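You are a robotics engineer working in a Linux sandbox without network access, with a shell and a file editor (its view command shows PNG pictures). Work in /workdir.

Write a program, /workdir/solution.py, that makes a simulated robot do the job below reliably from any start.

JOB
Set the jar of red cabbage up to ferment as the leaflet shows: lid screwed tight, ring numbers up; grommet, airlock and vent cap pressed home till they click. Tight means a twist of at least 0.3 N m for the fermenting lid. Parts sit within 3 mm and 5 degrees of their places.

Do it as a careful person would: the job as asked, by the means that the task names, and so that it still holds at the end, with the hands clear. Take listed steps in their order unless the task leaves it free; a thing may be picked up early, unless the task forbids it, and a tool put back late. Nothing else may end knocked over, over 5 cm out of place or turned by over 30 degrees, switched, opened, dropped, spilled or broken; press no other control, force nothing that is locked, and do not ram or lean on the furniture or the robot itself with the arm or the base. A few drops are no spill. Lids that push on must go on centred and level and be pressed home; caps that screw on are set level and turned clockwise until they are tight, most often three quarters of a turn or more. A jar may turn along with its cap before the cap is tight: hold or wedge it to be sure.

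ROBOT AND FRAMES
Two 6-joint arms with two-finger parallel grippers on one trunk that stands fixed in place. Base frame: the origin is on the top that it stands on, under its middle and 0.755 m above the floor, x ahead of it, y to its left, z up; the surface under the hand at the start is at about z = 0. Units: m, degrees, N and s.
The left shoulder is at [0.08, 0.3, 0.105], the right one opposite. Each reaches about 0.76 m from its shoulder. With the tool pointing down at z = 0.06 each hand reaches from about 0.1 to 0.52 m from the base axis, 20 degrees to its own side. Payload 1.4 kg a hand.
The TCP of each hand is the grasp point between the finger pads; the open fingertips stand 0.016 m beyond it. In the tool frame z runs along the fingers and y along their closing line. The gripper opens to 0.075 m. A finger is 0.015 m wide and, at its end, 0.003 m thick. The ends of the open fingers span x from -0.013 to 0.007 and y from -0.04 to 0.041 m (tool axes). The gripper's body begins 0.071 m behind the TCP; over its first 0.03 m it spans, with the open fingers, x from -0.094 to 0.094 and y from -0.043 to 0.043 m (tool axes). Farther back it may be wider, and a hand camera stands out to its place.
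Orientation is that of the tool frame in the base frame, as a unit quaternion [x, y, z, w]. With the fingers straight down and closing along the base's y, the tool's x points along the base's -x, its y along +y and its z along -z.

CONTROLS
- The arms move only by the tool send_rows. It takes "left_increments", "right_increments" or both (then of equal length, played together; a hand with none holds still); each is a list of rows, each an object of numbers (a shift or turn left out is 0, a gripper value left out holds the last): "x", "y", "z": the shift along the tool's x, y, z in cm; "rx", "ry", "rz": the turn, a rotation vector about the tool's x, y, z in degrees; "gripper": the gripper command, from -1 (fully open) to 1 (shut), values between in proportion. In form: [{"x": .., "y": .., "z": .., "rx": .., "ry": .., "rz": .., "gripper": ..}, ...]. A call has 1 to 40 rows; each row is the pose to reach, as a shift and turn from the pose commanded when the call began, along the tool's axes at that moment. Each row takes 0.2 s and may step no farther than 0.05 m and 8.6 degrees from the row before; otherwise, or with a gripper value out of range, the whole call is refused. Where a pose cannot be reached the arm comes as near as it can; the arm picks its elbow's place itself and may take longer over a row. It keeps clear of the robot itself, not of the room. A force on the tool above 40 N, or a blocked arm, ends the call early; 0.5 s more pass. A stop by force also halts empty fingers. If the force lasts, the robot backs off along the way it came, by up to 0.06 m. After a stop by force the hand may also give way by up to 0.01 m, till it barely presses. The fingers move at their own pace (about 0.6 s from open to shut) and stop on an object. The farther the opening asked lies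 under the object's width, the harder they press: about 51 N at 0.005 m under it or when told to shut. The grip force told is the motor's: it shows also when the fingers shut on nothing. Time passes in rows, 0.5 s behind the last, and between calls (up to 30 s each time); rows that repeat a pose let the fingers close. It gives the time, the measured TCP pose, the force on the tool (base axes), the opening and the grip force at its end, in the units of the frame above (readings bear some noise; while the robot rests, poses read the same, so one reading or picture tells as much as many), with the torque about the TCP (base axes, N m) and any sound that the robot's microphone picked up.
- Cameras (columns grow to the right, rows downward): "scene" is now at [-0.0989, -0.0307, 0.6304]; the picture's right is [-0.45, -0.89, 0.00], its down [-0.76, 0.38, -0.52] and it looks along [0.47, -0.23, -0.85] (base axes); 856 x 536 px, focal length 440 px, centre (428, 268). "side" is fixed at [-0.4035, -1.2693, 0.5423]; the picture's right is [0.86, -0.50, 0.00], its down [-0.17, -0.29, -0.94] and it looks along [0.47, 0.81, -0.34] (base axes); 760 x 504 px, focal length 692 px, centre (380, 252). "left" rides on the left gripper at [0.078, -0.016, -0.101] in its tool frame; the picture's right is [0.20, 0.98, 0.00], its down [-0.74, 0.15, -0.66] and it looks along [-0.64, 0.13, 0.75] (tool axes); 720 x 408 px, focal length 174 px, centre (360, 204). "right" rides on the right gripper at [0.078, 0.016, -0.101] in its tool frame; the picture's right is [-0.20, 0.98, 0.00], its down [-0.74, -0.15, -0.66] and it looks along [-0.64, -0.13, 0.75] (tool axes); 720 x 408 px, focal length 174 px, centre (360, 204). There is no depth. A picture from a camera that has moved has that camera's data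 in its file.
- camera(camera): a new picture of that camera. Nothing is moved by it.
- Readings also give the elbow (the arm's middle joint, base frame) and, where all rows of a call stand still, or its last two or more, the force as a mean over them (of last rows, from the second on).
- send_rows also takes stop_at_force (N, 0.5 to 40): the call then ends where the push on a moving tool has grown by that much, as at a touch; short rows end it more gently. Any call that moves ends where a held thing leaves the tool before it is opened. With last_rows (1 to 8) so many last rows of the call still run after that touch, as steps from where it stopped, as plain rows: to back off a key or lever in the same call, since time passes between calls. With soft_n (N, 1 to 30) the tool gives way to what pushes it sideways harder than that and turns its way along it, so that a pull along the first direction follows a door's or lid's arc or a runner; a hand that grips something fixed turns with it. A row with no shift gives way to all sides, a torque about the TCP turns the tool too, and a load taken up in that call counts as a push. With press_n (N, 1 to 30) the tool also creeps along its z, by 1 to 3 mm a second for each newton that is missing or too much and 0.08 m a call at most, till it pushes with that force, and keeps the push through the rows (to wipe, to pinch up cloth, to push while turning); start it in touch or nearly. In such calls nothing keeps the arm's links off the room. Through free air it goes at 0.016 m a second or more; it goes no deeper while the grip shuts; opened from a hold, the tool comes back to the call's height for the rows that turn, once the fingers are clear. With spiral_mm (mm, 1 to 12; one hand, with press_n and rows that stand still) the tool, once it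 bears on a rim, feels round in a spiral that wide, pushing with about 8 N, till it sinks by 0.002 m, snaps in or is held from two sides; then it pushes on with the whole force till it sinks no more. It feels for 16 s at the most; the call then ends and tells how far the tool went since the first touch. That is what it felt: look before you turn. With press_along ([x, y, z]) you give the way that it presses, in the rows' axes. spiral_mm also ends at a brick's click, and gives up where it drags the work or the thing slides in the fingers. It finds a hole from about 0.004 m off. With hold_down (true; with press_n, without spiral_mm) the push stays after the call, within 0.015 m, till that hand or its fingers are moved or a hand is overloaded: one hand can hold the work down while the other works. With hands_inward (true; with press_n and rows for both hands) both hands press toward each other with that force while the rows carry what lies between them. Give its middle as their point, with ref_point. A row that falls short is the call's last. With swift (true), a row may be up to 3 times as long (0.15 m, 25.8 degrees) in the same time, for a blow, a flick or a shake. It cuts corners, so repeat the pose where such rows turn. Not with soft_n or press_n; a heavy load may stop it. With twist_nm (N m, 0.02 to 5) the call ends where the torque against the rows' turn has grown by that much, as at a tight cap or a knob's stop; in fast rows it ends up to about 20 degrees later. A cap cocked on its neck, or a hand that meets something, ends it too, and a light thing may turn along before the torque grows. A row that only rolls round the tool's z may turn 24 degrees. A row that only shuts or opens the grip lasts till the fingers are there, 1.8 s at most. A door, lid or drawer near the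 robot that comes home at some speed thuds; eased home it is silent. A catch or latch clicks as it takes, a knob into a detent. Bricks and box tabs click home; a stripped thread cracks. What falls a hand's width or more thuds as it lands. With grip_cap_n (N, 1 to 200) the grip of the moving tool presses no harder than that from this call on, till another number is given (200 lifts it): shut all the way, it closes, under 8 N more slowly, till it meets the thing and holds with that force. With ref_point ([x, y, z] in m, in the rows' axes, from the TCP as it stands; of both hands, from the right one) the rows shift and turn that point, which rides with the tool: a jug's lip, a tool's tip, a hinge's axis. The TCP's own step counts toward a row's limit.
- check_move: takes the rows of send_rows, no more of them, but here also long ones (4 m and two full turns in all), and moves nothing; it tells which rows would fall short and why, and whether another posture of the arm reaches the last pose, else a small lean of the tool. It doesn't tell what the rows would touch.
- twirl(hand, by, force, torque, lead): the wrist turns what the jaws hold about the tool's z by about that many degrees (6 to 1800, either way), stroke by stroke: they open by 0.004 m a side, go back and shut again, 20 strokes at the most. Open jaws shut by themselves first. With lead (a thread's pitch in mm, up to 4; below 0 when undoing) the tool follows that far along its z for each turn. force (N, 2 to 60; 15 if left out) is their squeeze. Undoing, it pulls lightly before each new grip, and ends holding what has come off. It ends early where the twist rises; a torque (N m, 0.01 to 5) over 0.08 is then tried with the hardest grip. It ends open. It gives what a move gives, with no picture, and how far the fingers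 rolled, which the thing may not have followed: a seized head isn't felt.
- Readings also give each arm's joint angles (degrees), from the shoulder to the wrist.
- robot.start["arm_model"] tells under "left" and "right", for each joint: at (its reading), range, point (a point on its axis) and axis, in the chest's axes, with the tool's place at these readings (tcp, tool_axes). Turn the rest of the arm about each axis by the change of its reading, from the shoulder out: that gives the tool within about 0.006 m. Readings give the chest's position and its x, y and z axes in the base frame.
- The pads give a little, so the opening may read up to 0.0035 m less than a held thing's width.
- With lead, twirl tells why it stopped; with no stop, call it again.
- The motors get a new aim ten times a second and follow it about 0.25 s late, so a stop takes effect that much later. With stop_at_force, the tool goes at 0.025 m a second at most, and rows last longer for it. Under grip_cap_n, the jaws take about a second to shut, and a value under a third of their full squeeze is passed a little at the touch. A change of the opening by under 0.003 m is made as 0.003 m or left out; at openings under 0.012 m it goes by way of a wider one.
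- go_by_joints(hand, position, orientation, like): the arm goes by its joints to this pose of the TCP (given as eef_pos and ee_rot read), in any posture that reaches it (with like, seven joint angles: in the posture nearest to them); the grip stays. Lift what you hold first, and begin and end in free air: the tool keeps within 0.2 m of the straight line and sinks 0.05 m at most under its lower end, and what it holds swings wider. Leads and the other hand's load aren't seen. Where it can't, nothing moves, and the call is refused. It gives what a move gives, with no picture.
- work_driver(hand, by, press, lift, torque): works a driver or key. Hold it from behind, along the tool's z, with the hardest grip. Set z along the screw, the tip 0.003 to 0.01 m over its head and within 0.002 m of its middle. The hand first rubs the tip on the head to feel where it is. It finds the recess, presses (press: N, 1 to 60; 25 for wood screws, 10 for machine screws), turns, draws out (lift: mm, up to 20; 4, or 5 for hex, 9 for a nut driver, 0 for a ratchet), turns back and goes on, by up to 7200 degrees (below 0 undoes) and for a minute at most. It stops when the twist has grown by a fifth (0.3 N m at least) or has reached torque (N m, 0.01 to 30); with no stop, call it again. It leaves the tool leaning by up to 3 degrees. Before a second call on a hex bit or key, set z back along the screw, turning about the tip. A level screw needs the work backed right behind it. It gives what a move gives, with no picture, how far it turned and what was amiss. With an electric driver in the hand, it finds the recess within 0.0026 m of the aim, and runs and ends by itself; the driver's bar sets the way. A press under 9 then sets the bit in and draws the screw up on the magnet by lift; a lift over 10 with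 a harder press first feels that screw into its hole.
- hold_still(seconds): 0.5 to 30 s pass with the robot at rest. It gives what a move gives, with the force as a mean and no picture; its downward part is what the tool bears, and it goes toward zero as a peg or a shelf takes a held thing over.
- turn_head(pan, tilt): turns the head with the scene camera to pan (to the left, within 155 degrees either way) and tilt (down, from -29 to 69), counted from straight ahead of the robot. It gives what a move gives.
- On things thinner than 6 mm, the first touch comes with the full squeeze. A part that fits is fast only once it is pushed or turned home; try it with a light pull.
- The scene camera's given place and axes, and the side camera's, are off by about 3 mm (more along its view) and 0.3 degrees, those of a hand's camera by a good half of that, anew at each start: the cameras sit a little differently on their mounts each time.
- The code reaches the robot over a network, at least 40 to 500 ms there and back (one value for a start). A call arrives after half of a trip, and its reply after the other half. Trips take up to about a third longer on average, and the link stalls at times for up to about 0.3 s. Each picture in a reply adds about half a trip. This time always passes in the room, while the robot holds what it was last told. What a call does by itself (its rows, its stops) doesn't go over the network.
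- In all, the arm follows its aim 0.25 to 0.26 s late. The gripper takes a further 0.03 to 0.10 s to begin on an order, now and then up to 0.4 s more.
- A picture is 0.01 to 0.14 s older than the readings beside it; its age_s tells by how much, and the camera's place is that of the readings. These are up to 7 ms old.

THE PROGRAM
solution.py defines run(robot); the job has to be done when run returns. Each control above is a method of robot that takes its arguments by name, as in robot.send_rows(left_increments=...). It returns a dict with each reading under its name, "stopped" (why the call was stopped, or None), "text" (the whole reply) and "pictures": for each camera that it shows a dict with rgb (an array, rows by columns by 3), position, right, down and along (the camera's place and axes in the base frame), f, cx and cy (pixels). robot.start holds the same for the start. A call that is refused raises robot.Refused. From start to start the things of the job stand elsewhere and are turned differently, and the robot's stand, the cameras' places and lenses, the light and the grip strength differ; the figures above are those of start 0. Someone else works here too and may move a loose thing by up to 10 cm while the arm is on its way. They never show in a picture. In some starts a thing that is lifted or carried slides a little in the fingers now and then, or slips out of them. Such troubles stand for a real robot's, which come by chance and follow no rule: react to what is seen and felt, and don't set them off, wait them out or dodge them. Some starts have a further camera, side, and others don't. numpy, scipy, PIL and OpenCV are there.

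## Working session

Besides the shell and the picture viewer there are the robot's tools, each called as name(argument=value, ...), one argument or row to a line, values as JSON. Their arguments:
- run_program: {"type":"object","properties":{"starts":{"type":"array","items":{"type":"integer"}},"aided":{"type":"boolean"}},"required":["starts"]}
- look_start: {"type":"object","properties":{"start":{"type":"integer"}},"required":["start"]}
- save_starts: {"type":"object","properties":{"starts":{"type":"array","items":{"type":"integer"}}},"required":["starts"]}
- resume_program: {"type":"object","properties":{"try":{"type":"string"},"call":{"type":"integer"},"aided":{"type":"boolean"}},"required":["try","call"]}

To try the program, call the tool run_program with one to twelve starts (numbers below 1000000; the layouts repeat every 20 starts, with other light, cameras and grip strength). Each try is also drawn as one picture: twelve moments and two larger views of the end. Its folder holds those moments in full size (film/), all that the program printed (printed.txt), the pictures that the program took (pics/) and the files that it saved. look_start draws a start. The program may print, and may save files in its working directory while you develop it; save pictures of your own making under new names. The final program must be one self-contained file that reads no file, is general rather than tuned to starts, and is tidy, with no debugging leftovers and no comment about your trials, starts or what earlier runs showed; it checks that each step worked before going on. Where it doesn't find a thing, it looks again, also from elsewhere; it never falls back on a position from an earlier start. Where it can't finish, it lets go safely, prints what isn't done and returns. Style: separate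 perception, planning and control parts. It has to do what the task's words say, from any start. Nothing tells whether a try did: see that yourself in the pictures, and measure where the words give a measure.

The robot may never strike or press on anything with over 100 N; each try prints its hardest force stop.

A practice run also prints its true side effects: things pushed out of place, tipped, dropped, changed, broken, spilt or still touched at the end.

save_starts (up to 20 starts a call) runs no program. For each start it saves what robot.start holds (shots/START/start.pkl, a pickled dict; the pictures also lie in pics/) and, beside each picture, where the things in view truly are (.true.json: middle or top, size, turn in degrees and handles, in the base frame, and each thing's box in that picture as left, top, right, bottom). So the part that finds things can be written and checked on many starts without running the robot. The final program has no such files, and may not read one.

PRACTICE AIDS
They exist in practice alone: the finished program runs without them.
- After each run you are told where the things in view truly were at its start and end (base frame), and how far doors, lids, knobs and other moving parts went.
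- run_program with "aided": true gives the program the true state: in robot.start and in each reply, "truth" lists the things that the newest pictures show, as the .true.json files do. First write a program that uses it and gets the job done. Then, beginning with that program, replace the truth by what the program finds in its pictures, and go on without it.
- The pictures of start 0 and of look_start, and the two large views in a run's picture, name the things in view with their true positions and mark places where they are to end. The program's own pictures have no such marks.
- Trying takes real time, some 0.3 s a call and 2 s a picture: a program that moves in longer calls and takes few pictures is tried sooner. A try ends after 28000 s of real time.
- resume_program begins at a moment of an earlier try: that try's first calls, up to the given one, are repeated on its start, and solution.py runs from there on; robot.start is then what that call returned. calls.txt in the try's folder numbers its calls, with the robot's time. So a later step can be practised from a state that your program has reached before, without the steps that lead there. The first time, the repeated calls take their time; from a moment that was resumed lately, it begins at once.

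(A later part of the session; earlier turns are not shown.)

```bash
cd /workdir; cat src/p0_geometry.py src/p1_things.py src/p1_z_parts.py
```

```text
"""Sets a jar of red cabbage up to ferment, in the order of its leaflet.

The file has five parts: geometry, models (of the things and the robot), perception, planning
and control. The job itself is put together from them at the end.

Lengths are in metres and angles in radians, except in tables marked mm. The world frame has its
origin on the table under the middle of the board, x across the board and z up.
"""
import copy
import functools
import itertools

import cv2
import numpy as np
from scipy.linalg import block_diag
from scipy.sparse.csgraph import dijkstra
from scipy.spatial import ConvexHull
from scipy.spatial.transform import Rotation

# ======================================================================================
# Geometry
# ======================================================================================

MM = 1e-3
DEG = np.pi / 180
UP = np.array([0.0, 0.0, 1.0])
X, Y, Z = 0, 1, 2


def norm(v):
    return np.linalg.norm(v, axis=-1)


def unit(v):
    return v / (norm(v)[..., None] + 1e-12)


def dot(a, b):
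    return (a * b).sum(-1)


def angle_between(a, b):
    return np.arccos(np.clip(dot(unit(a), unit(b)), -1, 1))


def pose(place=(0, 0, 0), axes=np.eye(3)):
    """4 x 4 pose(s) from a place and a rotation matrix."""
    place, axes = np.asarray(place, float), np.asarray(axes, float)
    out = np.zeros(np.broadcast_shapes(place.shape[:-1], axes.shape[:-2]) + (4, 4))
    out[..., :3, :3], out[..., :3, 3], out[..., 3, 3] = axes, place, 1
    return out


def turn(axis, angle):
    """Pose(s) of a turn about the X, Y or Z axis."""
    i, j = (axis + 1) % 3, (axis + 2) % 3
    out = np.zeros(np.shape(angle) + (4, 4))
    out[..., axis, axis] = out[..., 3, 3] = 1
    out[..., i, i] = out[..., j, j] = np.cos(angle)
    out[..., j, i] = np.sin(angle)
    out[..., i, j] = -out[..., j, i]
    return out


def inverse(T):
    axes = np.swapaxes(T[..., :3, :3], -1, -2)
    return pose(-(axes @ T[..., :3, 3:])[..., 0], axes)


def apply(T, points):
    """Points (n x 3) carried by one pose or by each of many."""
    return np.asarray(points, float) @ np.swapaxes(T[..., :3, :3], -1, -2) + T[..., None, :3, 3]


def spin(vector):
    """Rotation matrix of a rotation vector."""
    return cv2.Rodrigues(np.asarray(vector, float))[0]


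def spin_vector(axes):
    return Rotation.from_matrix(axes).as_rotvec()


def nudged(T, step):
    """A pose shifted by step[:3] and turned about its own origin by step[3:], in world axes."""
    return pose(T[:3, 3] + step[:3], spin(step[3:]) @ T[:3, :3])


def difference(A, B):
    """The step that nudges pose B to pose A."""
    return np.r_[A[:3, 3] - B[:3, 3], spin_vector(A[:3, :3] @ B[:3, :3].T)]


def carried(lever):
    """The matrix that turns a step of a body into the step of a frame that rides on it, a lever away."""
    rates = np.eye(6)
    rates[:3, 3:] = np.cross(lever, np.eye(3))
    return rates


def in_axes_of(T):
    """The matrix that turns a step along a pose's own axes into one along the world's."""
    return np.kron(np.eye(2), T[:3, :3])


def along_axis(place, axis):
    """A pose whose z is the given axis and whose y is level."""
    axis = unit(np.asarray(axis, float))
    side = np.cross(UP, axis)
    side = unit(side) if norm(side) > 1e-6 else np.array([0.0, 1.0, 0.0])
    return pose(place, np.c_[np.cross(side, axis), side, axis])


def grid(*values):
    """Every combination of the values, as one flat array for each."""
    return [a.ravel() for a in np.meshgrid(*values, indexing="ij")]


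def circle(radius, spacing):
    """Angles that divide a circle into arcs of about a length."""
    return np.linspace(0, 2 * np.pi, max(14, int(2 * np.pi * radius / spacing)), endpoint=False)


def spread_of(place, tilt):
    """The covariance of a pose from the spread of its place and of its tilt."""
    return np.diag(np.r_[np.broadcast_to(place, 3), np.broadcast_to(tilt, 3)] ** 2)


def robust_weight(residual, scale):
    return 1 / (1 + (residual / scale) ** 2) ** 2


class Block:
    """A convex body, kept as its corners and the planes that bound it."""

    def __init__(self, corners, planes=None):
        self.corners = np.asarray(corners, float)
        if planes is None:
            planes = np.unique(np.round(ConvexHull(self.corners).equations, 6), axis=0)
        self.planes = planes

    @classmethod
    def box(cls, xs, ys, zs):
        """From its spans in mm."""
        return cls(np.transpose(grid(xs, ys, zs)) * MM)

    @classmethod
    def drum(cls, x, y, radius, zs):
        """An upright cylinder, in mm."""
        around, z = grid(np.arange(10) * np.pi / 5, zs)
        return cls(np.c_[x + radius * np.cos(around), y + radius * np.sin(around), z] * MM)

    def moved(self, T):
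        return Block(apply(T, self.corners), self.planes @ inverse(T))

    def grown(self, margin):
        return Block(self.corners, self.planes - (0, 0, 0, margin))

    def distance(self, points):
        """How far points lie outside; near the corners it errs on the short side."""
        return (points @ self.planes[:, :3].T + self.planes[:, 3]).max(-1)

    def hides(self, eye, points):
        """Which points lie behind the body as seen from the eye."""
        height = self.planes[:, :3] @ eye + self.planes[:, 3]
        rate = (points - eye) @ self.planes[:, :3].T
        crossing = -height / np.where(np.abs(rate) < 1e-12, 1e-12, rate)
        enter = np.where(rate < 0, crossing, 0).max(-1)
        leave = np.where(rate < 0, 1, crossing).min(-1)
        return enter < leave


# ======================================================================================
# Models: the board and what is fixed to it
# ======================================================================================

BOARD_HALF = np.array([120, 310]) * MM
BOARD_TOP = 12 * MM
BOARD_COLOUR = np.array([110.0, 122.0, 106.0])
JAR_RIM = 136 * MM
WORK_AREA = np.array([330, 640]) * MM
LEAFLET_FACE = np.array([(266.8, -140, 3.3), (266.8, 280.4, 3.3), (418.1, 280.4, 265.6), (418.1, -140, 265.6)]) * MM

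BOARD = Block.box((-120, 120), (-310, 310), (-10, 12))
HOLDER = Block.box((-56, 56), (-56, 56), (0, 38))
CABBAGE = Block.box((-44, 44), (-44, 44), (12, 86))
GLASS = Block.drum(0, 0, 50, (80, 138))
SOCKETS = [Block.drum(50, -120, 17, (0, 32)), Block.drum(-69, -201, 15, (0, 20))]
BACKDROP = [Block.box((258, 700), (-900, 900), (0, 130)), Block.box((300, 700), (-900, 900), (0, 450))]
HEAD_POST = Block.drum(-20, 0, 70, (0, 700))
SCREENS = [BOARD.grown(-2 * MM), Block(np.r_[LEAFLET_FACE, LEAFLET_FACE + (0.1, 0, 0)])]


def ground(points, inset=0.0):
    """The height of board or table under some points."""
    inside = (BOARD_HALF - np.abs(points[..., :2])).min(-1) - inset
    return BOARD_TOP * np.clip(inside / (1.5 * MM), 0, 1)


def board_edges(eye):
    """Lines (from, to, side on which it is darker) that can be seen from the eye whatever the
    stage of the job: the outlines of board, holder and leaflet."""
    lines = []
    for k, sign in zip(*grid((X, Y), (-1, 1))):
        out, run = np.eye(3)[k] * sign, np.eye(3)[1 - k]
        if eye @ out > BOARD_HALF[k]:
            middle, dark = out * (BOARD_HALF[k] - 0.4 * MM) + 11.2 * MM * UP, out - UP
        else:
            middle = out * (BOARD_HALF[k] - 2.4 * MM) + 10 * MM * UP
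            dark = unit(np.cross(eye - middle, run))
            dark *= np.sign(dark @ out)
            middle += 2 * MM * dark
        lines.append((middle - run * BOARD_HALF[1 - k], middle + run * BOARD_HALF[1 - k], dark))
        if eye @ out > 70 * MM:
            middle = (55.6 * out + 36.6 * UP) * MM
            lines.append((middle - run * 52 * MM, middle + run * 52 * MM, out - UP))
    for a, b in zip(LEAFLET_FACE, np.roll(LEAFLET_FACE, -1, 0)):
        lines.append((a, b, unit(a + b - 2 * LEAFLET_FACE.mean(0))))
    return lines


# ======================================================================================
# Models: the parts
# ======================================================================================

class Shape:
    """A solid of revolution, given by its section (radius, height in mm; anticlockwise).
    Its frame lies on its axis at half its height, with z toward the end that is to be on top."""

    def __init__(self, section):
        section = np.array(section, float) * MM
        self.radius, self.height = section.max(0)
        self.section = section - (0, self.height / 2)
        self.reach = norm(self.section).max()
        self.normals = unit(np.roll(self.section, -1, 0) - self.section)[:, ::-1] * (1, -1)
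        self.cell = 0.25 * MM
        self.filled = np.zeros((int(self.radius / self.cell) + 3, int(self.height / self.cell) + 5), np.uint8)
        cv2.fillPoly(self.filled, [np.round(section[:, ::-1] / self.cell + (2, 0)).astype(np.int32)], 1)
        self.outlines = {}
        around, k = grid(np.arange(12) * np.pi / 6, np.flatnonzero(section[:, 0] > 0))
        self.corners = self.revolve(self.section[k], around)
        self.spacing = np.clip(self.reach / 11, 1.2 * MM, 3.5 * MM)
        rings = np.concatenate([np.linspace(a, b, int(norm(b - a) / self.spacing) + 1, endpoint=False)
                                for a, b in zip(self.section, np.roll(self.section, -1, 0))])
        self.surface = np.concatenate([self.revolve(ring, circle(ring[0], self.spacing)) for ring in rings])
        radii, heights = np.nonzero(self.filled)
        self.centre_of_mass = UP * ((np.average(heights, weights=radii) - 2) * self.cell - self.height / 2)

    @staticmethod
    def revolve(in_section, around):
        radius, height = np.moveaxis(np.asarray(in_section), -1, 0)
        return np.stack(np.broadcast_arrays(radius * np.cos(around), radius * np.sin(around), height), -1)

    def contains(self, points):
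        i = np.minimum(norm(points[..., :2]) / self.cell + 0.5, self.filled.shape[0] - 1).astype(int)
        j = np.clip((points[..., 2] + self.height / 2) / self.cell + 2.5, 0, self.filled.shape[1] - 1).astype(int)
        return self.filled[i, j] > 0

    def distance(self, points):
        """How far points (in the shape's frame) lie outside the solid."""
        flat = np.stack([norm(points[..., :2]), points[..., 2]], -1)[..., None, :] - self.section
        sides = np.roll(self.section, -1, 0) - self.section
        share = np.clip(dot(flat, sides) / dot(sides, sides), 0, 1)
        return norm(flat - share[..., None] * sides).min(-1) * np.where(self.contains(points), -1, 1)

    def outline(self, T, eye):
        """The edges that show from the eye when the shape has pose T: their points, runs and outward
        directions in the world, and which of them lie against the background."""
        local = apply(inverse(T), [eye])[0]
        key = (round(np.arctan2(local[2], norm(local[:2])) / (2 * DEG)), round(np.log(norm(local)) / 0.15))
        if key not in self.outlines:
            self.outlines[key] = self.trace(self.revolve(
                np.exp(key[1] * 0.15) * np.array([np.cos(key[0] * 2 * DEG), np.sin(key[0] * 2 * DEG)]), 0))
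        points, runs, outs, outer = self.outlines[key]
        T = T @ turn(Z, np.arctan2(local[1], local[0]))
        return apply(T, points), runs @ T[:3, :3].T, outs @ T[:3, :3].T, outer

    def trace(self, eye):
        """Rims and flanks as seen from an eye in the shape's x-z plane."""
        found = []
        for i, (corner, normal) in enumerate(zip(self.section, self.normals)):
            before, after = self.normals[i - 1], self.section[(i + 1) % len(self.section)]
            if corner[0] > 0 and before[0] * normal[1] - before[1] * normal[0] > 0:
                around = circle(corner[0], self.spacing)
                points = self.revolve(corner, around)
                faces = sum(dot(self.revolve(n, around), eye - points) > 0 for n in (before, normal))
                sharp = (faces == 1) | ((faces == 2) & (before @ normal < 0.5))
                found.append([a[sharp] for a in (points, self.revolve((1, 0), around + np.pi / 2),
                                                 self.revolve(unit(before + normal), around), faces == 1)])
            grazing = (normal @ corner - normal[1] * eye[2]) / (normal[0] * eye[0] + 1e-12)
            if normal[0] > 0.05 and abs(grazing) < 1:
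                count = max(1, int(norm(after - corner) / self.spacing))
                share, around = grid((np.arange(count) + 0.5) / count, np.arccos(grazing) * np.array([-1, 1]))
                found.append([self.revolve(corner + share[:, None] * (after - corner), around),
                              self.revolve(unit(after - corner), around), self.revolve(normal, around), share > 0])
        points, runs, outs, rims = (np.concatenate(column) for column in zip(*found))
        rays = unit(eye - points)[:, None] * np.arange(0, 2 * self.reach, 0.8 * MM)[:, None]
        hidden = self.contains((points + 0.6 * MM * outs)[:, None] + rays).any(1)
        outer = rims & ~self.contains((points + 1.5 * MM * outs)[:, None] - rays).any(1)
        return [a[~hidden] for a in (points, runs, outs, outer)]


class Solid:
    """A shape at a pose; it serves wherever a Block does."""

    def __init__(self, shape, T):
        self.shape, self.T = shape, T
        self.corners = apply(T, shape.corners)

    def moved(self, T):
        return Solid(self.shape, T @ self.T)

    def distance(self, points):
        local = apply(inverse(self.T), points)
        distance = norm(local) - self.shape.reach
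        near = distance < 30 * MM
        distance[near] = self.shape.distance(local[near])
        return distance

    def hides(self, eye, points):
        eye, points = apply(inverse(self.T), [eye])[0], apply(inverse(self.T), points)
        rays, reach = unit(points - eye), self.shape.reach
        near = norm(np.cross(rays, eye)) < reach
        lengths = -dot(rays[near], eye)[:, None] + np.arange(-reach, reach, 1 * MM)
        inside = self.shape.contains(eye + rays[near, None] * lengths[..., None])
        near[near] = (inside & (lengths < norm(points[near] - eye)[:, None])).any(1)
        return near


class Colour:
    """A range of colours: middle and spread of log(red/green), log(blue/green) and log(brightness),
    and how the first two drift with the third."""

    def __init__(self, middle, spread, drift):
        self.middle = np.float32(middle)
        self.whiten = np.float32(np.array([(1, 0, 0), (0, 1, 0), (-drift[0], -drift[1], 1)]) / spread)

    @staticmethod
    def of(rgb):
        red, green, blue = np.moveaxis(np.maximum(rgb, 0) + 6, -1, 0)
        return np.log(np.stack([red / green, blue / green, (red + green + blue) / 360], -1))

    def misfit(self, colours):
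        return np.square((colours - self.middle) @ self.whiten) @ np.ones(3, np.float32)


GROUNDS = (Colour((-0.09, -0.16, -0.3), (0.022, 0.03, 0.35), (-0.06, 0.11)),
           Colour((0.43, -0.35, -0.95), (0.1, 0.11, 0.4), (-0.2, 0.12)))


class Part:
    """What is known of a part beforehand. `rests` are the tilts of its axis (degrees) at which it can
    lie still, each with a handicap for being unusual. `waists` are the stretches by which it can be
    carried (width, from and to; in mm). Its weight is in newtons."""

    def __init__(self, name, section, colour, rests, waists, weight=0.1):
        self.name, self.shape, self.colour, self.weight = name, Shape(section), colour, weight
        self.rests = {tilt * DEG: handicap for tilt, handicap in rests.items()}
        self.waists = np.array(waists) * MM


PLATE = Part("press plate", [(0, 0), (35.1, 0), (35.1, 2.6), (6.2, 2.6), (6.2, 42), (0, 42)],
             Colour((-0.41, -0.72, -0.5), (0.065, 0.11, 0.4), (0.08, 0.34)),
             {0: 0, 126: 0.05}, [(12.4, 22, 40)])
WEIGHT = Part("stoneware weight", [(7.1, 0), (33, 0), (33, 12.5), (12.9, 12.5), (12.9, 31), (7.1, 31)],
              Colour((0.115, -0.325, -0.15), (0.03, 0.036, 0.35), (-0.06, 0.14)),
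              {0: 0, 90: 0.08, 137: 0.05, 180: 0.08}, [(25.8, 17, 29), (66, 2, 11)], 1.1)
LID = Part("fermenting lid", [(7.2, 16), (41.5, 16), (41.5, 0), (44.9, 0), (44.9, 19), (21.5, 19), (21.5, 37.7),
                              (15.8, 37.7), (15.8, 49), (7.2, 49)],
           Colour((0.04, -0.12, 0.05), (0.027, 0.032, 0.33), (-0.06, 0.11)),
           {0: 0, 141: 0.05, 180: 0.08}, [(45, 23, 37), (31.6, 39, 48)], 0.35)
RING = Part("day counter ring", [(16.55, 0), (25.9, 0), (25.9, 10), (16.55, 10)],
            Colour((-0.39, 0.35, -0.6), (0.13, 0.11, 0.55), (0.21, -0.12)), {0: 0, 90: 0.12}, [(51.8, 0, 10)])
GROMMET = Part("grommet", [(4.6, 0), (6.2, 0), (6.2, 9.5), (11.6, 9.5), (11.6, 17), (4.6, 17)],
               Colour((0.05, -0.085, -1.6), (0.05, 0.055, 0.38), (-0.04, 0.04)),
               {0: 0, 60: 0.06, 90: 0.03, 180: 0.06}, [(23.2, 9.5, 17), (12.4, 0, 7)])
AIRLOCK = Part("airlock", [(0, 0), (2.3, 0), (3.9, 2.7), (3.9, 14.8), (8.2, 14.8), (8.2, 19.4), (15, 26.2), (15, 77),
                           (14, 77), (14, 30), (0, 30)],
               Colour((-0.04, -0.05, 0.3), (0.03, 0.027, 0.24), (-0.03, 0.06)),
               {90: 0, 180: 0.08}, [(30, 28, 74), (7.8, 2, 9)])
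FLOAT = Part("airlock float", [(0, 26.5), (7.4, 26.5), (7.4, 0), (9.8, 0), (9.8, 28), (0, 28)],
             Colour((0.245, -1.25, -0.35), (0.055, 0.25, 0.45), (-0.04, 0.16)), {0: 0, 90: 0.03}, [(19.8, 3, 25)])
CAP = Part("vent cap", [(0, 8), (16.5, 8), (16.5, 0), (19.1, 0), (19.1, 11), (0, 11)],
           Colour((1.0, -0.2, -0.65), (0.22, 0.07, 0.5), (-0.11, 0.14)), {0: 0, 90: 0.12, 180: 0.08}, [(38.2, 0, 11)])
PARTS = (PLATE, RING, CAP, FLOAT, WEIGHT, LID, AIRLOCK, GROMMET)
ROLLERS = (GROMMET, AIRLOCK, FLOAT)
JAR = Part("jar", [(38.1, 0), (39.6, 0), (39.6, 2.2), (38.1, 2.2)],
           Colour((0.02, -0.09, 0.15), (0.07, 0.05, 0.3), (0, 0.05)), {}, [])
JAR_WALL = Solid(Shape([(37.5, 0), (54, 0), (54, 30), (41, 38), (40, 52), (37.5, 52)]), pose((0, 0, 111 * MM)))


class Step:
    """How a part is held and where it goes. Lengths are given in mm.

    `width` is the part's where it is gripped, with the fingertips one of the heights `tips` over its
    foot, and `crown` the opening at which both fingertips bear on its top. `entry` and `seat` are the
    heights of its foot over the foot of its base where the two begin to overlap and where it is home.
    `bore` is the radius on which they fit, below zero if the part goes into its base and not over
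    it, and `play` the gap between them.
    """

    def __init__(self, part, base, finish, width, tips, crown, leans, squeeze, entry, seat, bore, play):
        self.part, self.base, self.finish = part, base, finish
        self.tips, self.leans, self.squeeze = np.array(tips) * MM, np.array(leans) * DEG, squeeze
        self.width, self.crown, self.entry, self.seat = np.array([width, crown, entry, seat]) * MM
        self.bore, self.play = bore * MM, play * MM

    def goal(self, base_pose, height):
        """The part's pose with its foot at a height over the foot of its base."""
        return base_pose @ pose((0, 0, height + (self.part.shape.height - self.base.shape.height) / 2))

    def offset(self, base_pose, part_pose):
        """Where the part's foot is, in the axes of its base and from the foot of that."""
        foot = apply(inverse(base_pose) @ part_pose, [(0, 0, -self.part.shape.height / 2)])[0]
        return foot + (0, 0, self.base.shape.height / 2)

    def engaged(self, base_pose, part_pose):
        """Whether the part has gone into its base, or over it."""
        offset = self.offset(base_pose, part_pose)
        depth = self.entry - offset[Z]
        return (3 * MM < depth < self.entry - self.seat + 8 * MM and norm(offset[:2]) < self.play + 4 * MM + 0.2 * depth
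                and angle_between(base_pose[:3, Z], part_pose[:3, Z]) < 20 * DEG)


STEEP, MIDDLING, SLOPING = (15, 8, 22, 0, 30), (18, 12, 25, 6, 32), (30, 24, 36, 18, 44)
SIDEWAYS = (75, 65, 85, 55, 95, 110, -75, -65, -85, -55, -95, -110)
LEAFLET = (
    #    part    base     finish   width tips          crown leans             squeeze entry seat  bore   play
    Step(PLATE,   JAR,     "loose", 12.4, [24],         0,  STEEP,               30, 2.2, -42.5, -35.1, 2.4),
    Step(WEIGHT,  PLATE,   "loose", 25.8, [16],         17, STEEP,               50, 42,  3.2,   7.1,   0.9),
    Step(LID,     JAR,     "screw", 45.0, [22],         20, STEEP,               50, 2.2, -13.6, 41.5,  1.2),
    Step(RING,    LID,     "set",   51.8, [2],          39, MIDDLING,            25, 49,  37.7,  16.5,  0.8),
    Step(GROMMET, LID,     "click", 23.2, [10.5],       13, MIDDLING + SIDEWAYS, 5,  49,  41,    -6.2,  1.0),
    Step(AIRLOCK, GROMMET, "click", 30.0, [42, 54, 32], 26, SIDEWAYS,            50, 17,  2.2,   -3.9,  2.0),
    Step(FLOAT,   AIRLOCK, "drop",  19.8, [16],         0,  SLOPING + SIDEWAYS,  15, 77,  33.5,  -9.9,  3.1),
    Step(CAP,     AIRLOCK, "click", 38.2, [2],          13, SLOPING,             25, 77,  69,    16.5,  1.2),
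)
STEP_OF = {step.part: step for step in LEAFLET}


def home(part):
    """The pose at which a part is to end."""
    if part is JAR:
        return pose((0, 0, JAR_RIM))
    return STEP_OF[part].goal(home(STEP_OF[part].base), STEP_OF[part].seat)
```

```bash
cd /workdir; cat src/p2_robot.py src/p3_views.py
```

```text
# ======================================================================================
# Models: the robot
# ======================================================================================

SIDES = ("left", "right")
JOINT_AXES = (Z, Y, Y, Y, Z, X)
STIFFNESS = np.array([80.0, 80.0, 80.0, 10.0, 10.0, 10.0])
FULL_OPENING = 75 * MM

# One finger in the tool frame, with its pad on y = 0 (mm).
FINGER = np.array([(7, 0, 16), (-3, 0, 16), (7, 3, 16), (-3, 3, 16), (9.5, 0, -2), (10, 0, -68), (9.5, 25, -66),
                   (9.5, 19, -47), (-13, 0, 5), (-64, 0, -68), (-55, 20, -68)]) * MM
FINGERTIP = FINGER[[0, 1, 4, 8]]
FINGERS = {sign: Block(FINGER * (1, sign, 1)) for sign in (-1, 1)}
HEEL = Block.box((-95, -50), (0, 25), (-72, -49))  # Only the finger on the tool's +y side has one.
HAND_BODY = [Block.box((-84, -2), (-54, 54), (-102, -64)), Block.drum(-44, 0, 33, (-200, -100))]
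HAND_CAMERA = [Block.box((60, 96), (-34, 34), (-122, -88)), Block.box((-20, 70), (-22, 22), (-150, -112))]
ARM_LINKS = {0: Block.drum(0, 0, 55, (-105, 40)),
             1: Block.box((-30, 295), (-42, 42), (-36, 36)),
             2: Block.box((-30, 285), (-40, 40), (-30, 75)),
             3: Block.box((-30, 105), (-40, 40), (-55, 55))}


FINGER_BACK = np.array([(-4.1, -1.9, 8), (-51.2, 1.1, -45)]) * MM
FINGER_FRONT = np.array([(7, 1.5, 14), (9.6, 2.8, -2), (10.1, 5, -17), (9.6, 11.8, -32), (9.2, 18.1, -46)]) * MM


def finger_edges(eye):
    """The outlines of the open fingers, in the tool frame, as the hand's camera sees them."""
    lines = []
    for sign in (-1, 1):
        for corners, out in ((FINGER_BACK, -1), (FINGER_FRONT, 1)):
            corners = (corners + (0, FULL_OPENING / 2, 0)) * (1, sign, 1)
            lines += [(a, b, (0, out * sign, 0)) for a, b in zip(corners, corners[1:])]
    return lines


class Arm:
    """Kinematics of one arm as its motors tell them, in the robot's base frame.

    The joints are a turn about the vertical, three about parallel level axes, a sideways swing
    and a roll. Their angles count from the arm stretched out along x.
    """

    def __init__(self, model, chest):
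        live = [i for i, axis in enumerate(model["axis"]) if any(axis)]
        point = np.array(model["point"])[live] + chest
        axis = unit(np.array(model["axis"])[live])
        at = np.array(model["at"])[live] * DEG
        wrist = point[4] + axis[4] * dot(point[5] - point[4], axis[4])
        self.start_pose = pose(np.array(model["tcp"]) + chest,
                               Rotation.from_matrix(np.transpose(model["tool_axes"])).as_matrix())
        self.foot = np.r_[point[0, :2], point[1, 2]]
        heading = np.arctan2(-axis[1, 0], axis[1, 1])
        spans = np.diff([self.foot, point[1], point[2], point[3], wrist], axis=0) @ turn(Z, heading)[:3, :3]
        pitch = np.arctan2(-spans[1:, 2], spans[1:, 0])
        self.links = np.r_[0, np.hypot(spans[:, 0], spans[:, 2]), 0]
        self.tool = np.eye(4)
        swing = np.arcsin(dot(self.start_pose[:3, 2], axis[1]))
        q = np.r_[heading, pitch[0], np.diff(pitch), swing, 0]
        sign = np.sign([dot(frame[:3, k], a) for frame, k, a in zip(self.chain(q), JOINT_AXES, axis)])
        q[5] = sign[5] * at[5]
        self.tool = inverse(self.chain(q)[-1]) @ self.start_pose
        ends = (np.array(model["range"])[live] * DEG - at[:, None]) * sign[:, None] + q[:, None]
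        self.low, self.high = ends.min(1), ends.max(1)
        self.low[2] = max(self.low[2], 12 * DEG)

    def chain(self, q):
        """The frames of the six links and of the tool."""
        frames = [pose(self.foot)]
        for i, axis in enumerate(JOINT_AXES):
            joint = turn(axis, q[..., i])
            joint[..., 0, 3] = self.links[i]
            frames.append(frames[-1] @ joint)
        return frames[1:] + [frames[-1] @ self.tool]

    def forward(self, q):
        return self.chain(q)[-1]

    def joints_for(self, T):
        """Joint angles (elbow up) for tool pose(s); NaN where the arm is too short."""
        wrist = T @ inverse(self.tool)
        offset = wrist[..., :3, 3] - self.foot
        heading = np.arctan2(offset[..., 1], offset[..., 0])
        axes = turn(Z, -heading) @ wrist
        swing = np.arcsin(np.clip(axes[..., 1, 0], -1, 1))
        pitch = np.arctan2(-axes[..., 2, 0], axes[..., 0, 0])
        rest = turn(Z, -swing) @ turn(Y, -pitch) @ axes
        _, shoulder, upper, fore, last, _ = self.links
        out = norm(offset[..., :2]) - shoulder - last * np.cos(pitch)
        down = -offset[..., 2] - last * np.sin(pitch)
        bend = (out ** 2 + down ** 2 - upper ** 2 - fore ** 2) / (2 * upper * fore)
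        elbow = np.arccos(np.where(np.abs(bend) < 1, bend, np.nan))
        lift = np.arctan2(down, out) - np.arctan2(fore * np.sin(elbow), upper + fore * np.cos(elbow))
        return np.stack([heading, lift, elbow, pitch - lift - elbow, swing,
                         np.arctan2(rest[..., 2, 1], rest[..., 1, 1])], -1)

    def margin(self, q):
        """The angle left to the nearest joint limit."""
        return np.nan_to_num(np.minimum(q - self.low, self.high - q).min(-1), nan=-1.0)

    @staticmethod
    def jacobian(frames, point):
        """Shift of a point that rides with the tool, and the tool's turn, for each joint's turn."""
        axes = np.stack([f[..., :3, k] for f, k in zip(frames, JOINT_AXES)], -2)
        levers = point[..., None, :] - np.stack([f[..., :3, 3] for f in frames[:6]], -2)
        return np.swapaxes(np.concatenate([np.cross(axes, levers), axes], -1), -1, -2)


class CameraModel:
    """An uncertain state that turns a reading into a camera's true pose."""

    def __init__(self, state, spread):
        self.state, self.first_cov = state, np.diag(np.square(spread))
        self.cov = self.first_cov.copy()

    def predict(self, reading):
        """The camera's world pose and its covariance."""
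        T, by_state = self.camera(reading, self.state)
        return T, by_state @ self.cov @ by_state.T

    def learn(self, camera, measured, information, pull):
        """Takes in what a picture tells, as normal equations for a step from the measured pose.
        A surprise makes the model less sure of what it knew before."""
        for doubt in (0.001, 0.02, 0.2, 1.0):
            state, prior = self.state, np.linalg.inv(self.cov + doubt * self.first_cov)
            for _ in range(3):
                T, by_state = camera(state)
                total = prior + by_state.T @ information @ by_state
                state = state + np.linalg.solve(total, by_state.T @ (pull + information @ difference(measured, T))
                                                + prior @ (self.state - state))
            if (state - self.state) @ prior @ (state - self.state) < 12:
                break
        self.state, self.cov = state, np.linalg.inv(total)


class HeadModel(CameraModel):
    """Where the scene camera truly is, given where it is said to be."""

    def __init__(self, base):
        super().__init__(np.zeros(6), np.repeat([4 * MM, 0.4 * DEG], 3))
        self.base = base

    def expect(self, told):
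        self.cov += 0.02 * self.first_cov
        return told

    def camera(self, told, state):
        """The camera's world pose and its derivative by the state."""
        T = self.base @ told
        return T @ nudged(np.eye(4), state), in_axes_of(T)


class ArmModel(CameraModel):
    """Where an arm truly is, given its readings. Every picture of its camera refines the state:
    offsets of the joints, their sag under gravity, their play, and the poses of foot and camera."""

    OFFSET, SAG, PLAY, FOOT, MOUNT = (slice(i, i + 6) for i in range(0, 30, 6))
    PLAY_SPREAD = np.array([0.15, 0.06, 0.06, 0.12, 0.12, 0.15]) * DEG

    def __init__(self, arm, base, told_camera):
        self.arm, self.base = arm, base
        self.mount = inverse(arm.start_pose) @ told_camera
        self.seen_at = arm.joints_for(arm.start_pose)
        state = np.zeros(30)
        state[self.OFFSET] = np.array([0, 0.25, 0.9, 0, 0, 0]) * DEG
        state[self.SAG] = np.array([0, 0.5, -1.2, 3.5, 4.5, 1.5]) * DEG
        state[self.FOOT] = (0, 0, 0, 0, -1 * DEG, 0)
        super().__init__(state, np.r_[np.array([0.7, 0.7, 0.7, 3, 1.5, 4]) * DEG,
                                      np.array([0.1, 1, 1, 1.5, 1.5, 1.5]) * DEG, self.PLAY_SPREAD,
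                                      np.array([6, 6, 3]) * MM, np.array([0.4, 0.5, 0.5]) * DEG,
                                      np.array([1.7, 1.7, 2.5]) * MM, [0.2 * DEG] * 3])

    def lever(self, q):
        frames = self.arm.chain(q)
        return -self.arm.jacobian(frames, frames[-1][..., :3, 3])[..., 2, :]

    def bend(self, q, state):
        return state[self.OFFSET] + state[self.PLAY] + state[self.SAG] * self.lever(q)

    def stand(self, state):
        foot = pose(self.arm.foot)
        return self.base @ nudged(foot, state[self.FOOT]) @ inverse(foot)

    def chain(self, q, state=None):
        """World frames of the links and the tool at these readings."""
        state = self.state if state is None else state
        stand = self.stand(state)
        return [stand @ frame for frame in self.arm.chain(q + self.bend(q, state))]

    def tool(self, q):
        return self.chain(q)[-1]

    def joints_for(self, T):
        """The readings at which the tool has the given world pose(s)."""
        true = self.arm.joints_for(inverse(self.stand(self.state)) @ T)
        return true - self.bend(true - self.bend(true, self.state), self.state)

    def torques(self, q, point, force):
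        """The joint torques that give a force at a point of the tool frame."""
        frames = self.chain(q)
        rates = self.arm.jacobian(frames, apply(frames[-1], [point])[..., 0, :])[..., :3, :]
        return (np.asarray(force)[..., None] * rates).sum(-2)

    def lens(self, state=None):
        """The camera's pose in the tool frame."""
        return self.mount @ nudged(np.eye(4), (self.state if state is None else state)[self.MOUNT])

    def mounting(self, state):
        """That pose and its derivative by the state."""
        T = self.lens(state)
        return T, np.hstack([np.zeros((6, 24)), in_axes_of(T)])

    def expect(self, q):
        """Gets ready for a new picture: the play of the joints that have moved is unknown again."""
        kept = np.ones(30)
        kept[self.PLAY] = np.exp(-np.abs(q - self.seen_at) / (np.array([1, 8, 8, 8, 8, 8]) * DEG) - 0.03)
        self.state *= kept
        self.cov *= np.outer(kept, kept)
        self.cov[self.PLAY, self.PLAY] += np.diag((1 - kept[self.PLAY] ** 2) * self.PLAY_SPREAD ** 2)
        self.seen_at = q
        return q

    def camera(self, q, state):
        """The camera's world pose and its derivative by the state."""
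        frames = self.chain(q, state)
        T = frames[-1] @ self.lens(state)
        by_joint = self.arm.jacobian(frames, T[:3, 3])
        by_foot = carried(T[:3, 3] - frames[0][:3, 3]) @ in_axes_of(self.base)
        return T, np.hstack([by_joint, by_joint * self.lever(q), by_joint, by_foot, in_axes_of(T)])

    def blocks(self, q, opening, with_camera=True):
        """The arm's bodies in the world."""
        frames = self.chain(q)
        hand = [block.moved(pose((0, sign * opening / 2, 0))) for sign, block in (*FINGERS.items(), (1, HEEL))]
        hand += HAND_BODY + (HAND_CAMERA if with_camera else [])
        return [b.moved(frames[-1]) for b in hand] + [b.moved(frames[i]) for i, b in ARM_LINKS.items()]


# ======================================================================================
# Perception: pictures and where they were taken from
# ======================================================================================

class View:
    """A picture, the world pose of its camera, and the bodies that hide things from it."""

    def __init__(self, name, picture):
        self.name = name
        self.image = picture["rgb"].astype(np.float32)
        self.size = np.array(self.image.shape[1::-1])
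        self.focal = picture["f"]
        self.centre = np.array([picture["cx"], picture["cy"]]) - 0.5
        axes = np.c_[picture["right"], picture["down"], picture["along"]]
        self.told = pose(picture["position"], Rotation.from_matrix(axes).as_matrix())
        self.T = self.told
        self.blocks = []
        self.maps = {}

    @property
    def eye(self):
        return self.T[:3, 3]

    def project(self, points, T=None):
        local = apply(inverse(self.T if T is None else T), points)
        return local[..., :2] / np.maximum(local[..., 2:], 1e-3) * self.focal + self.centre

    def depth(self, points):
        return (points - self.eye) @ self.T[:3, 2]

    def frames(self, points, border=4):
        """Which points lie in the picture."""
        at = self.project(points)
        return (self.depth(points) > 0.02) & ((at > border) & (at < self.size - 1 - border)).all(-1)

    def sees(self, points, more=()):
        """Which points lie in the picture with nothing known in front of them."""
        seen = self.frames(points)
        for block in (*self.blocks, *more):
            seen &= ~block.hides(self.eye, points)
        return seen

    @staticmethod
    def sample(image, at):
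        flat = at.reshape(-1, at.shape[-2], 2).astype(np.float32)
        values = cv2.remap(image, flat, None, cv2.INTER_LINEAR, borderMode=cv2.BORDER_REPLICATE)
        return values.reshape(at.shape[:-1] + image.shape[2:])

    def greenness(self):
        """Tells board and leaflet from the wooden table, whatever the light."""
        smooth = cv2.GaussianBlur(self.image, (0, 0), 1.0) + 4
        return np.log(smooth[..., 1] / smooth[..., 0])

    def across(self, points, runs, outs):
        """Where edges appear, and the direction in the picture that leads out across them."""
        at = self.project(points)
        normal = unit(self.project(points + 1e-4 * runs) - at)[:, ::-1] * (1, -1)
        return at, normal * np.sign(dot(self.project(points + 1e-4 * outs) - at, normal))[:, None]

    def profiles(self, image, at, normal, offsets):
        """The image along short lines across edges, each a mean of three side by side."""
        line = at[:, None] + offsets[:, None] * normal[:, None]
        run = (normal[:, ::-1] * (1, -1))[:, None]
        return sum(self.sample(image, line + k * run) for k in (-1, 0, 1)) / 3

    def slope(self, points, normal):
        """Pixels that a point moves along the normal for each metre that it moves in the world."""
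        local = apply(inverse(self.T), points)
        rate = np.c_[normal, -dot(normal, local[:, :2]) / local[:, 2]] * (self.focal / local[:, 2:])
        return rate @ self.T[:3, :3].T


def peak(score, offsets, reach):
    """The best offset of each row, between samples, favouring those near zero; and its score."""
    best = (score * np.exp(-0.5 * (offsets / reach) ** 2))[:, 1:-1].argmax(1) + 1
    before, at, after = (score[np.arange(len(score)), best + k] for k in (-1, 0, 1))
    shift = np.clip((before - after) / np.minimum(before - 2 * at + after, -1e-9) / 2, -1, 1)
    return offsets[best] + shift * (offsets[1] - offsets[0]), np.where(at >= np.maximum(before, after) * 0.9, at, 0)


def spread_along(lines, spacing):
    """Points along lines, with each one's run, outward direction and the number of its line."""
    parts = []
    for number, (a, b, out) in enumerate(lines):
        count = max(2, int(norm(b - a) / spacing))
        parts.append((a + (b - a) * np.linspace(0.04, 0.96, count)[:, None], np.tile(unit(b - a), (count, 1)),
                      np.tile(out, (count, 1)), np.full(count, number)))
    return [np.concatenate(column) for column in zip(*parts)]


def brightness_edges(view, points, runs, outs, reach):
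    """Finds where it gets darker across the given edges. Gives which were found, where, and their normals."""
    if "brightness" not in view.maps:
        view.maps["brightness"] = view.image @ np.array([0, 0.6, 0.4], np.float32)
    at, normal = view.across(points, runs, outs)
    offsets = np.arange(-reach - 1, reach + 1.1, 0.5)
    level = view.profiles(view.maps["brightness"], at, normal, offsets)
    offset, fall = peak(level[:, :-2] - level[:, 2:], offsets[1:-1], reach)
    return fall > np.maximum(3, 0.05 * level.mean(1)), at + offset[:, None] * normal, normal


def colour_edges(view, points, runs, outs, reach):
    """The same for the edges of something dull grey against any other colour."""
    at, normal = view.across(points, runs, outs)
    offsets = np.arange(-reach - 2, reach + 2.1, 0.5)
    rgb = view.profiles(view.image, at, normal, offsets)
    grey = np.exp(-np.square(np.ptp(rgb, axis=-1) / 25) - np.square(rgb.mean(-1) / 110))
    offset, change = peak(norm(rgb[:, 5:-3] - rgb[:, 3:-5]) * grey[:, :-8], offsets[4:-4], reach)
    return change > 2.5, at + offset[:, None] * normal, normal


def find_board(view):
    """The board's rough pose in the base frame, from a picture whose pose is taken as told."""
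    cell, count = 5 * MM, 300
    middle = np.array([0.3, 0.0, BOARD_TOP])
    x, y = grid(*[(np.arange(count) - count / 2) * cell] * 2)
    size = np.round(2 * BOARD_HALF[::-1] / cell).astype(int)
    green, best = view.greenness(), (0.0, None)
    green = np.clip(green - np.percentile(green, 96), -0.5, 0) + 0.25

    def summed(image, grow):
        return cv2.boxFilter(image, -1, tuple(int(s) for s in size + grow), normalize=False,
                             borderType=cv2.BORDER_CONSTANT)

    for yaw in np.arange(-90, 90, 3) * DEG:
        frame = pose(middle) @ turn(Z, yaw)
        points = apply(frame, np.c_[x, y, 0 * x]).reshape(count, count, 3)
        level = view.sample(green, view.project(points)) * view.frames(points)
        score = (summed(level, 0) - 0.8 * (summed(level, 12) - summed(level, 0))) / size.prod()
        index = np.unravel_index(score.argmax(), score.shape)
        if score[index] > best[0]:
            best = score[index], pose(points[index] * (1, 1, 0), frame[:3, :3])
    return best[1] if best[0] > 0.08 else None


def lock_on(view, cov, rng):
    """A pose near the view's own under which the board's outline roughly fits the picture."""
    points, runs, outs, _ = spread_along(board_edges(view.eye), 15 * MM)
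    seen = view.sees(points)
    if seen.sum() < 10:
        return view.T
    normal = view.across(points[seen], runs[seen], outs[seen])[1]
    green, mean, spread = view.greenness(), np.zeros(6), cov * 1.5
    for width in (16, 10, 6, 4, 3):
        steps = rng.multivariate_normal(mean, spread, 400)
        tried = pose(view.eye + steps[:, :3], Rotation.from_rotvec(steps[:, 3:]).as_matrix() @ view.T[:3, :3])
        at = view.project(points[seen], tried)
        framed = ((at > 0) & (at < view.size)).all(-1)
        smooth = cv2.GaussianBlur(green, (0, 0), width / 3)
        step = view.sample(smooth, at - width / 2 * normal) - view.sample(smooth, at + width / 2 * normal)
        score = np.where(framed, np.clip(step, -0.2, 0.5), 0.15).mean(1) - 0.002 * dot(steps, steps @ np.linalg.inv(cov))
        elite = steps[np.argsort(-score)[:30]]
        mean, spread = elite.mean(0), np.cov(elite.T) + 0.1 * spread
    return nudged(view.T, mean)


def fit_lines(view, lines_from, find_edges, spacing, guess, cov, reaches):
    """Moves the view to where known lines fall on edges of its picture. Gives the share of them
    that fit and the normal equations for a further step."""
    prior = np.linalg.inv(cov)
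    for reach in reaches:
        edges = spread_along(lines_from(view.eye), spacing)
        seen = view.sees(edges[0])
        if seen.sum() < 15:
            return 0.0, None, None
        points, runs, outs, line = (column[seen] for column in edges)
        found, target, normal = find_edges(view, points, runs, outs, reach)
        variance = 0.6 ** 2 + 0.25 ** 2 * np.bincount(line)[line]
        for again in (True, True, True, False):
            misses = dot(target - view.project(points), normal)
            slope = view.slope(points, normal)
            rows = -np.c_[slope, np.cross(points - view.eye, slope)]
            weight = found * robust_weight(misses, 0.45 * reach) / variance
            information, pull = rows.T @ (rows * weight[:, None]), rows.T @ (weight * misses)
            if again:
                view.T = nudged(view.T, np.linalg.solve(information + prior, pull + prior @ difference(guess, view.T)))
    return np.mean(found & (np.abs(misses) < 0.7)), information, pull


def localise(view, model, reading, rng):
    """Sets the view's pose from the fixed edges in it and teaches the camera's model what they show."""
    guess, cov = model.predict(reading)
    doubt = np.sqrt(np.diag(cov))
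    view.T, cov = guess, cov + spread_of(2 * MM, 0.3 * DEG)
    if (doubt[3:].max() + doubt[:3].max() / 0.3) * view.focal > 4:
        view.T = lock_on(view, cov, rng)
    view.fit, information, pull = fit_lines(view, board_edges, brightness_edges, 8 * MM, guess, cov, (6, 4, 3, 2))
    if view.fit > 0.5:
        model.learn(lambda state: model.camera(reading, state), view.T, information, pull)
    view.T, view.cov = model.predict(reading)
    view.cov = 2 * view.cov + spread_of(0.4 * MM, 0.08 * DEG)


def check_mount(view, model):
    """Teaches an arm's model how its camera is mounted, from the open fingers in the picture."""
    view, guess = copy.copy(view), model.lens()
    view.T, view.blocks = guess, []
    cov = model.first_cov[model.MOUNT, model.MOUNT] * 1.5
    share, information, pull = fit_lines(view, finger_edges, colour_edges, 1.5 * MM, guess, cov, (10, 7, 5, 3, 2))
    if share > 0.7:
        model.learn(model.mounting, view.T, information / 3, pull / 3)


def board_gain(view):
    """Gains for red, green and blue that give the board its own colour, if enough of it is seen."""
    x, y = grid(np.linspace(-1, 1, 12) * (BOARD_HALF[X] - 0.01), np.linspace(-1, 1, 30) * (BOARD_HALF[Y] - 0.01))
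    points = np.c_[x, y, np.full(len(x), BOARD_TOP)]
    points = points[view.sees(points)]
    if len(points) < 30:
        return None
    colours = view.sample(view.image, view.project(points)) + 1
    level = colours.mean(1, keepdims=True)
    colour = np.median(colours / level, 0) * np.percentile(level, 65)
    return (BOARD_COLOUR / colour).astype(np.float32)


class Sight:
    """Turns pictures into views with known poses and even colours."""

    def __init__(self, arms, start_pictures):
        self.arms = arms
        self.lenses = {side: View(side, start_pictures[side]) for side in SIDES}
        self.base, self.models = None, {}
        self.gains = {name: [] for name in (*SIDES, "scene")}
        self.rng = np.random.default_rng(0)

    def anchor(self, picture):
        """Fixes the world frame to the board in a scene picture. Tells whether that worked."""
        view = View("scene", picture)
        board = find_board(view)
        if board is None:
            return False
        model = HeadModel(inverse(board))
        model.cov *= 9
        view.T, view.blocks = model.predict(view.told)[0], [HOLDER, CABBAGE, GLASS]
        localise(view, model, view.told, self.rng)
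        if view.fit < 0.5:
            return False
        board = view.told @ inverse(view.T)
        base = inverse(pose(board[:3, 3] * (1, 1, 0)) @ turn(Z, np.arctan2(board[1, 0], board[0, 0])))
        self.base = base
        self.models = {side: ArmModel(self.arms[side], base, self.lenses[side].told) for side in SIDES}
        self.models["scene"] = HeadModel(base)
        return True

    def view(self, name, picture, joints, openings, things=()):
        view, model = View(name, picture), self.models[name]
        reading = model.expect(view.told if name == "scene" else joints[name])

        def opaque():
            arms = [self.models[side].blocks(joints[side], openings[side], side != name) for side in SIDES]
            return [HOLDER, CABBAGE, *arms[0], *arms[1]]

        if name != "scene" and openings[name] > FULL_OPENING - 1 * MM:
            check_mount(view, model)
        view.blocks = [*opaque(), GLASS, *things]
        localise(view, model, reading, self.rng)
        gain = board_gain(view) if view.fit > 0.5 else None
        if gain is not None:
            self.gains[name].append(gain)
        if self.gains[name]:
            view.image = view.image * np.median(self.gains[name], 0)
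        view.blocks = opaque()
        return view
```

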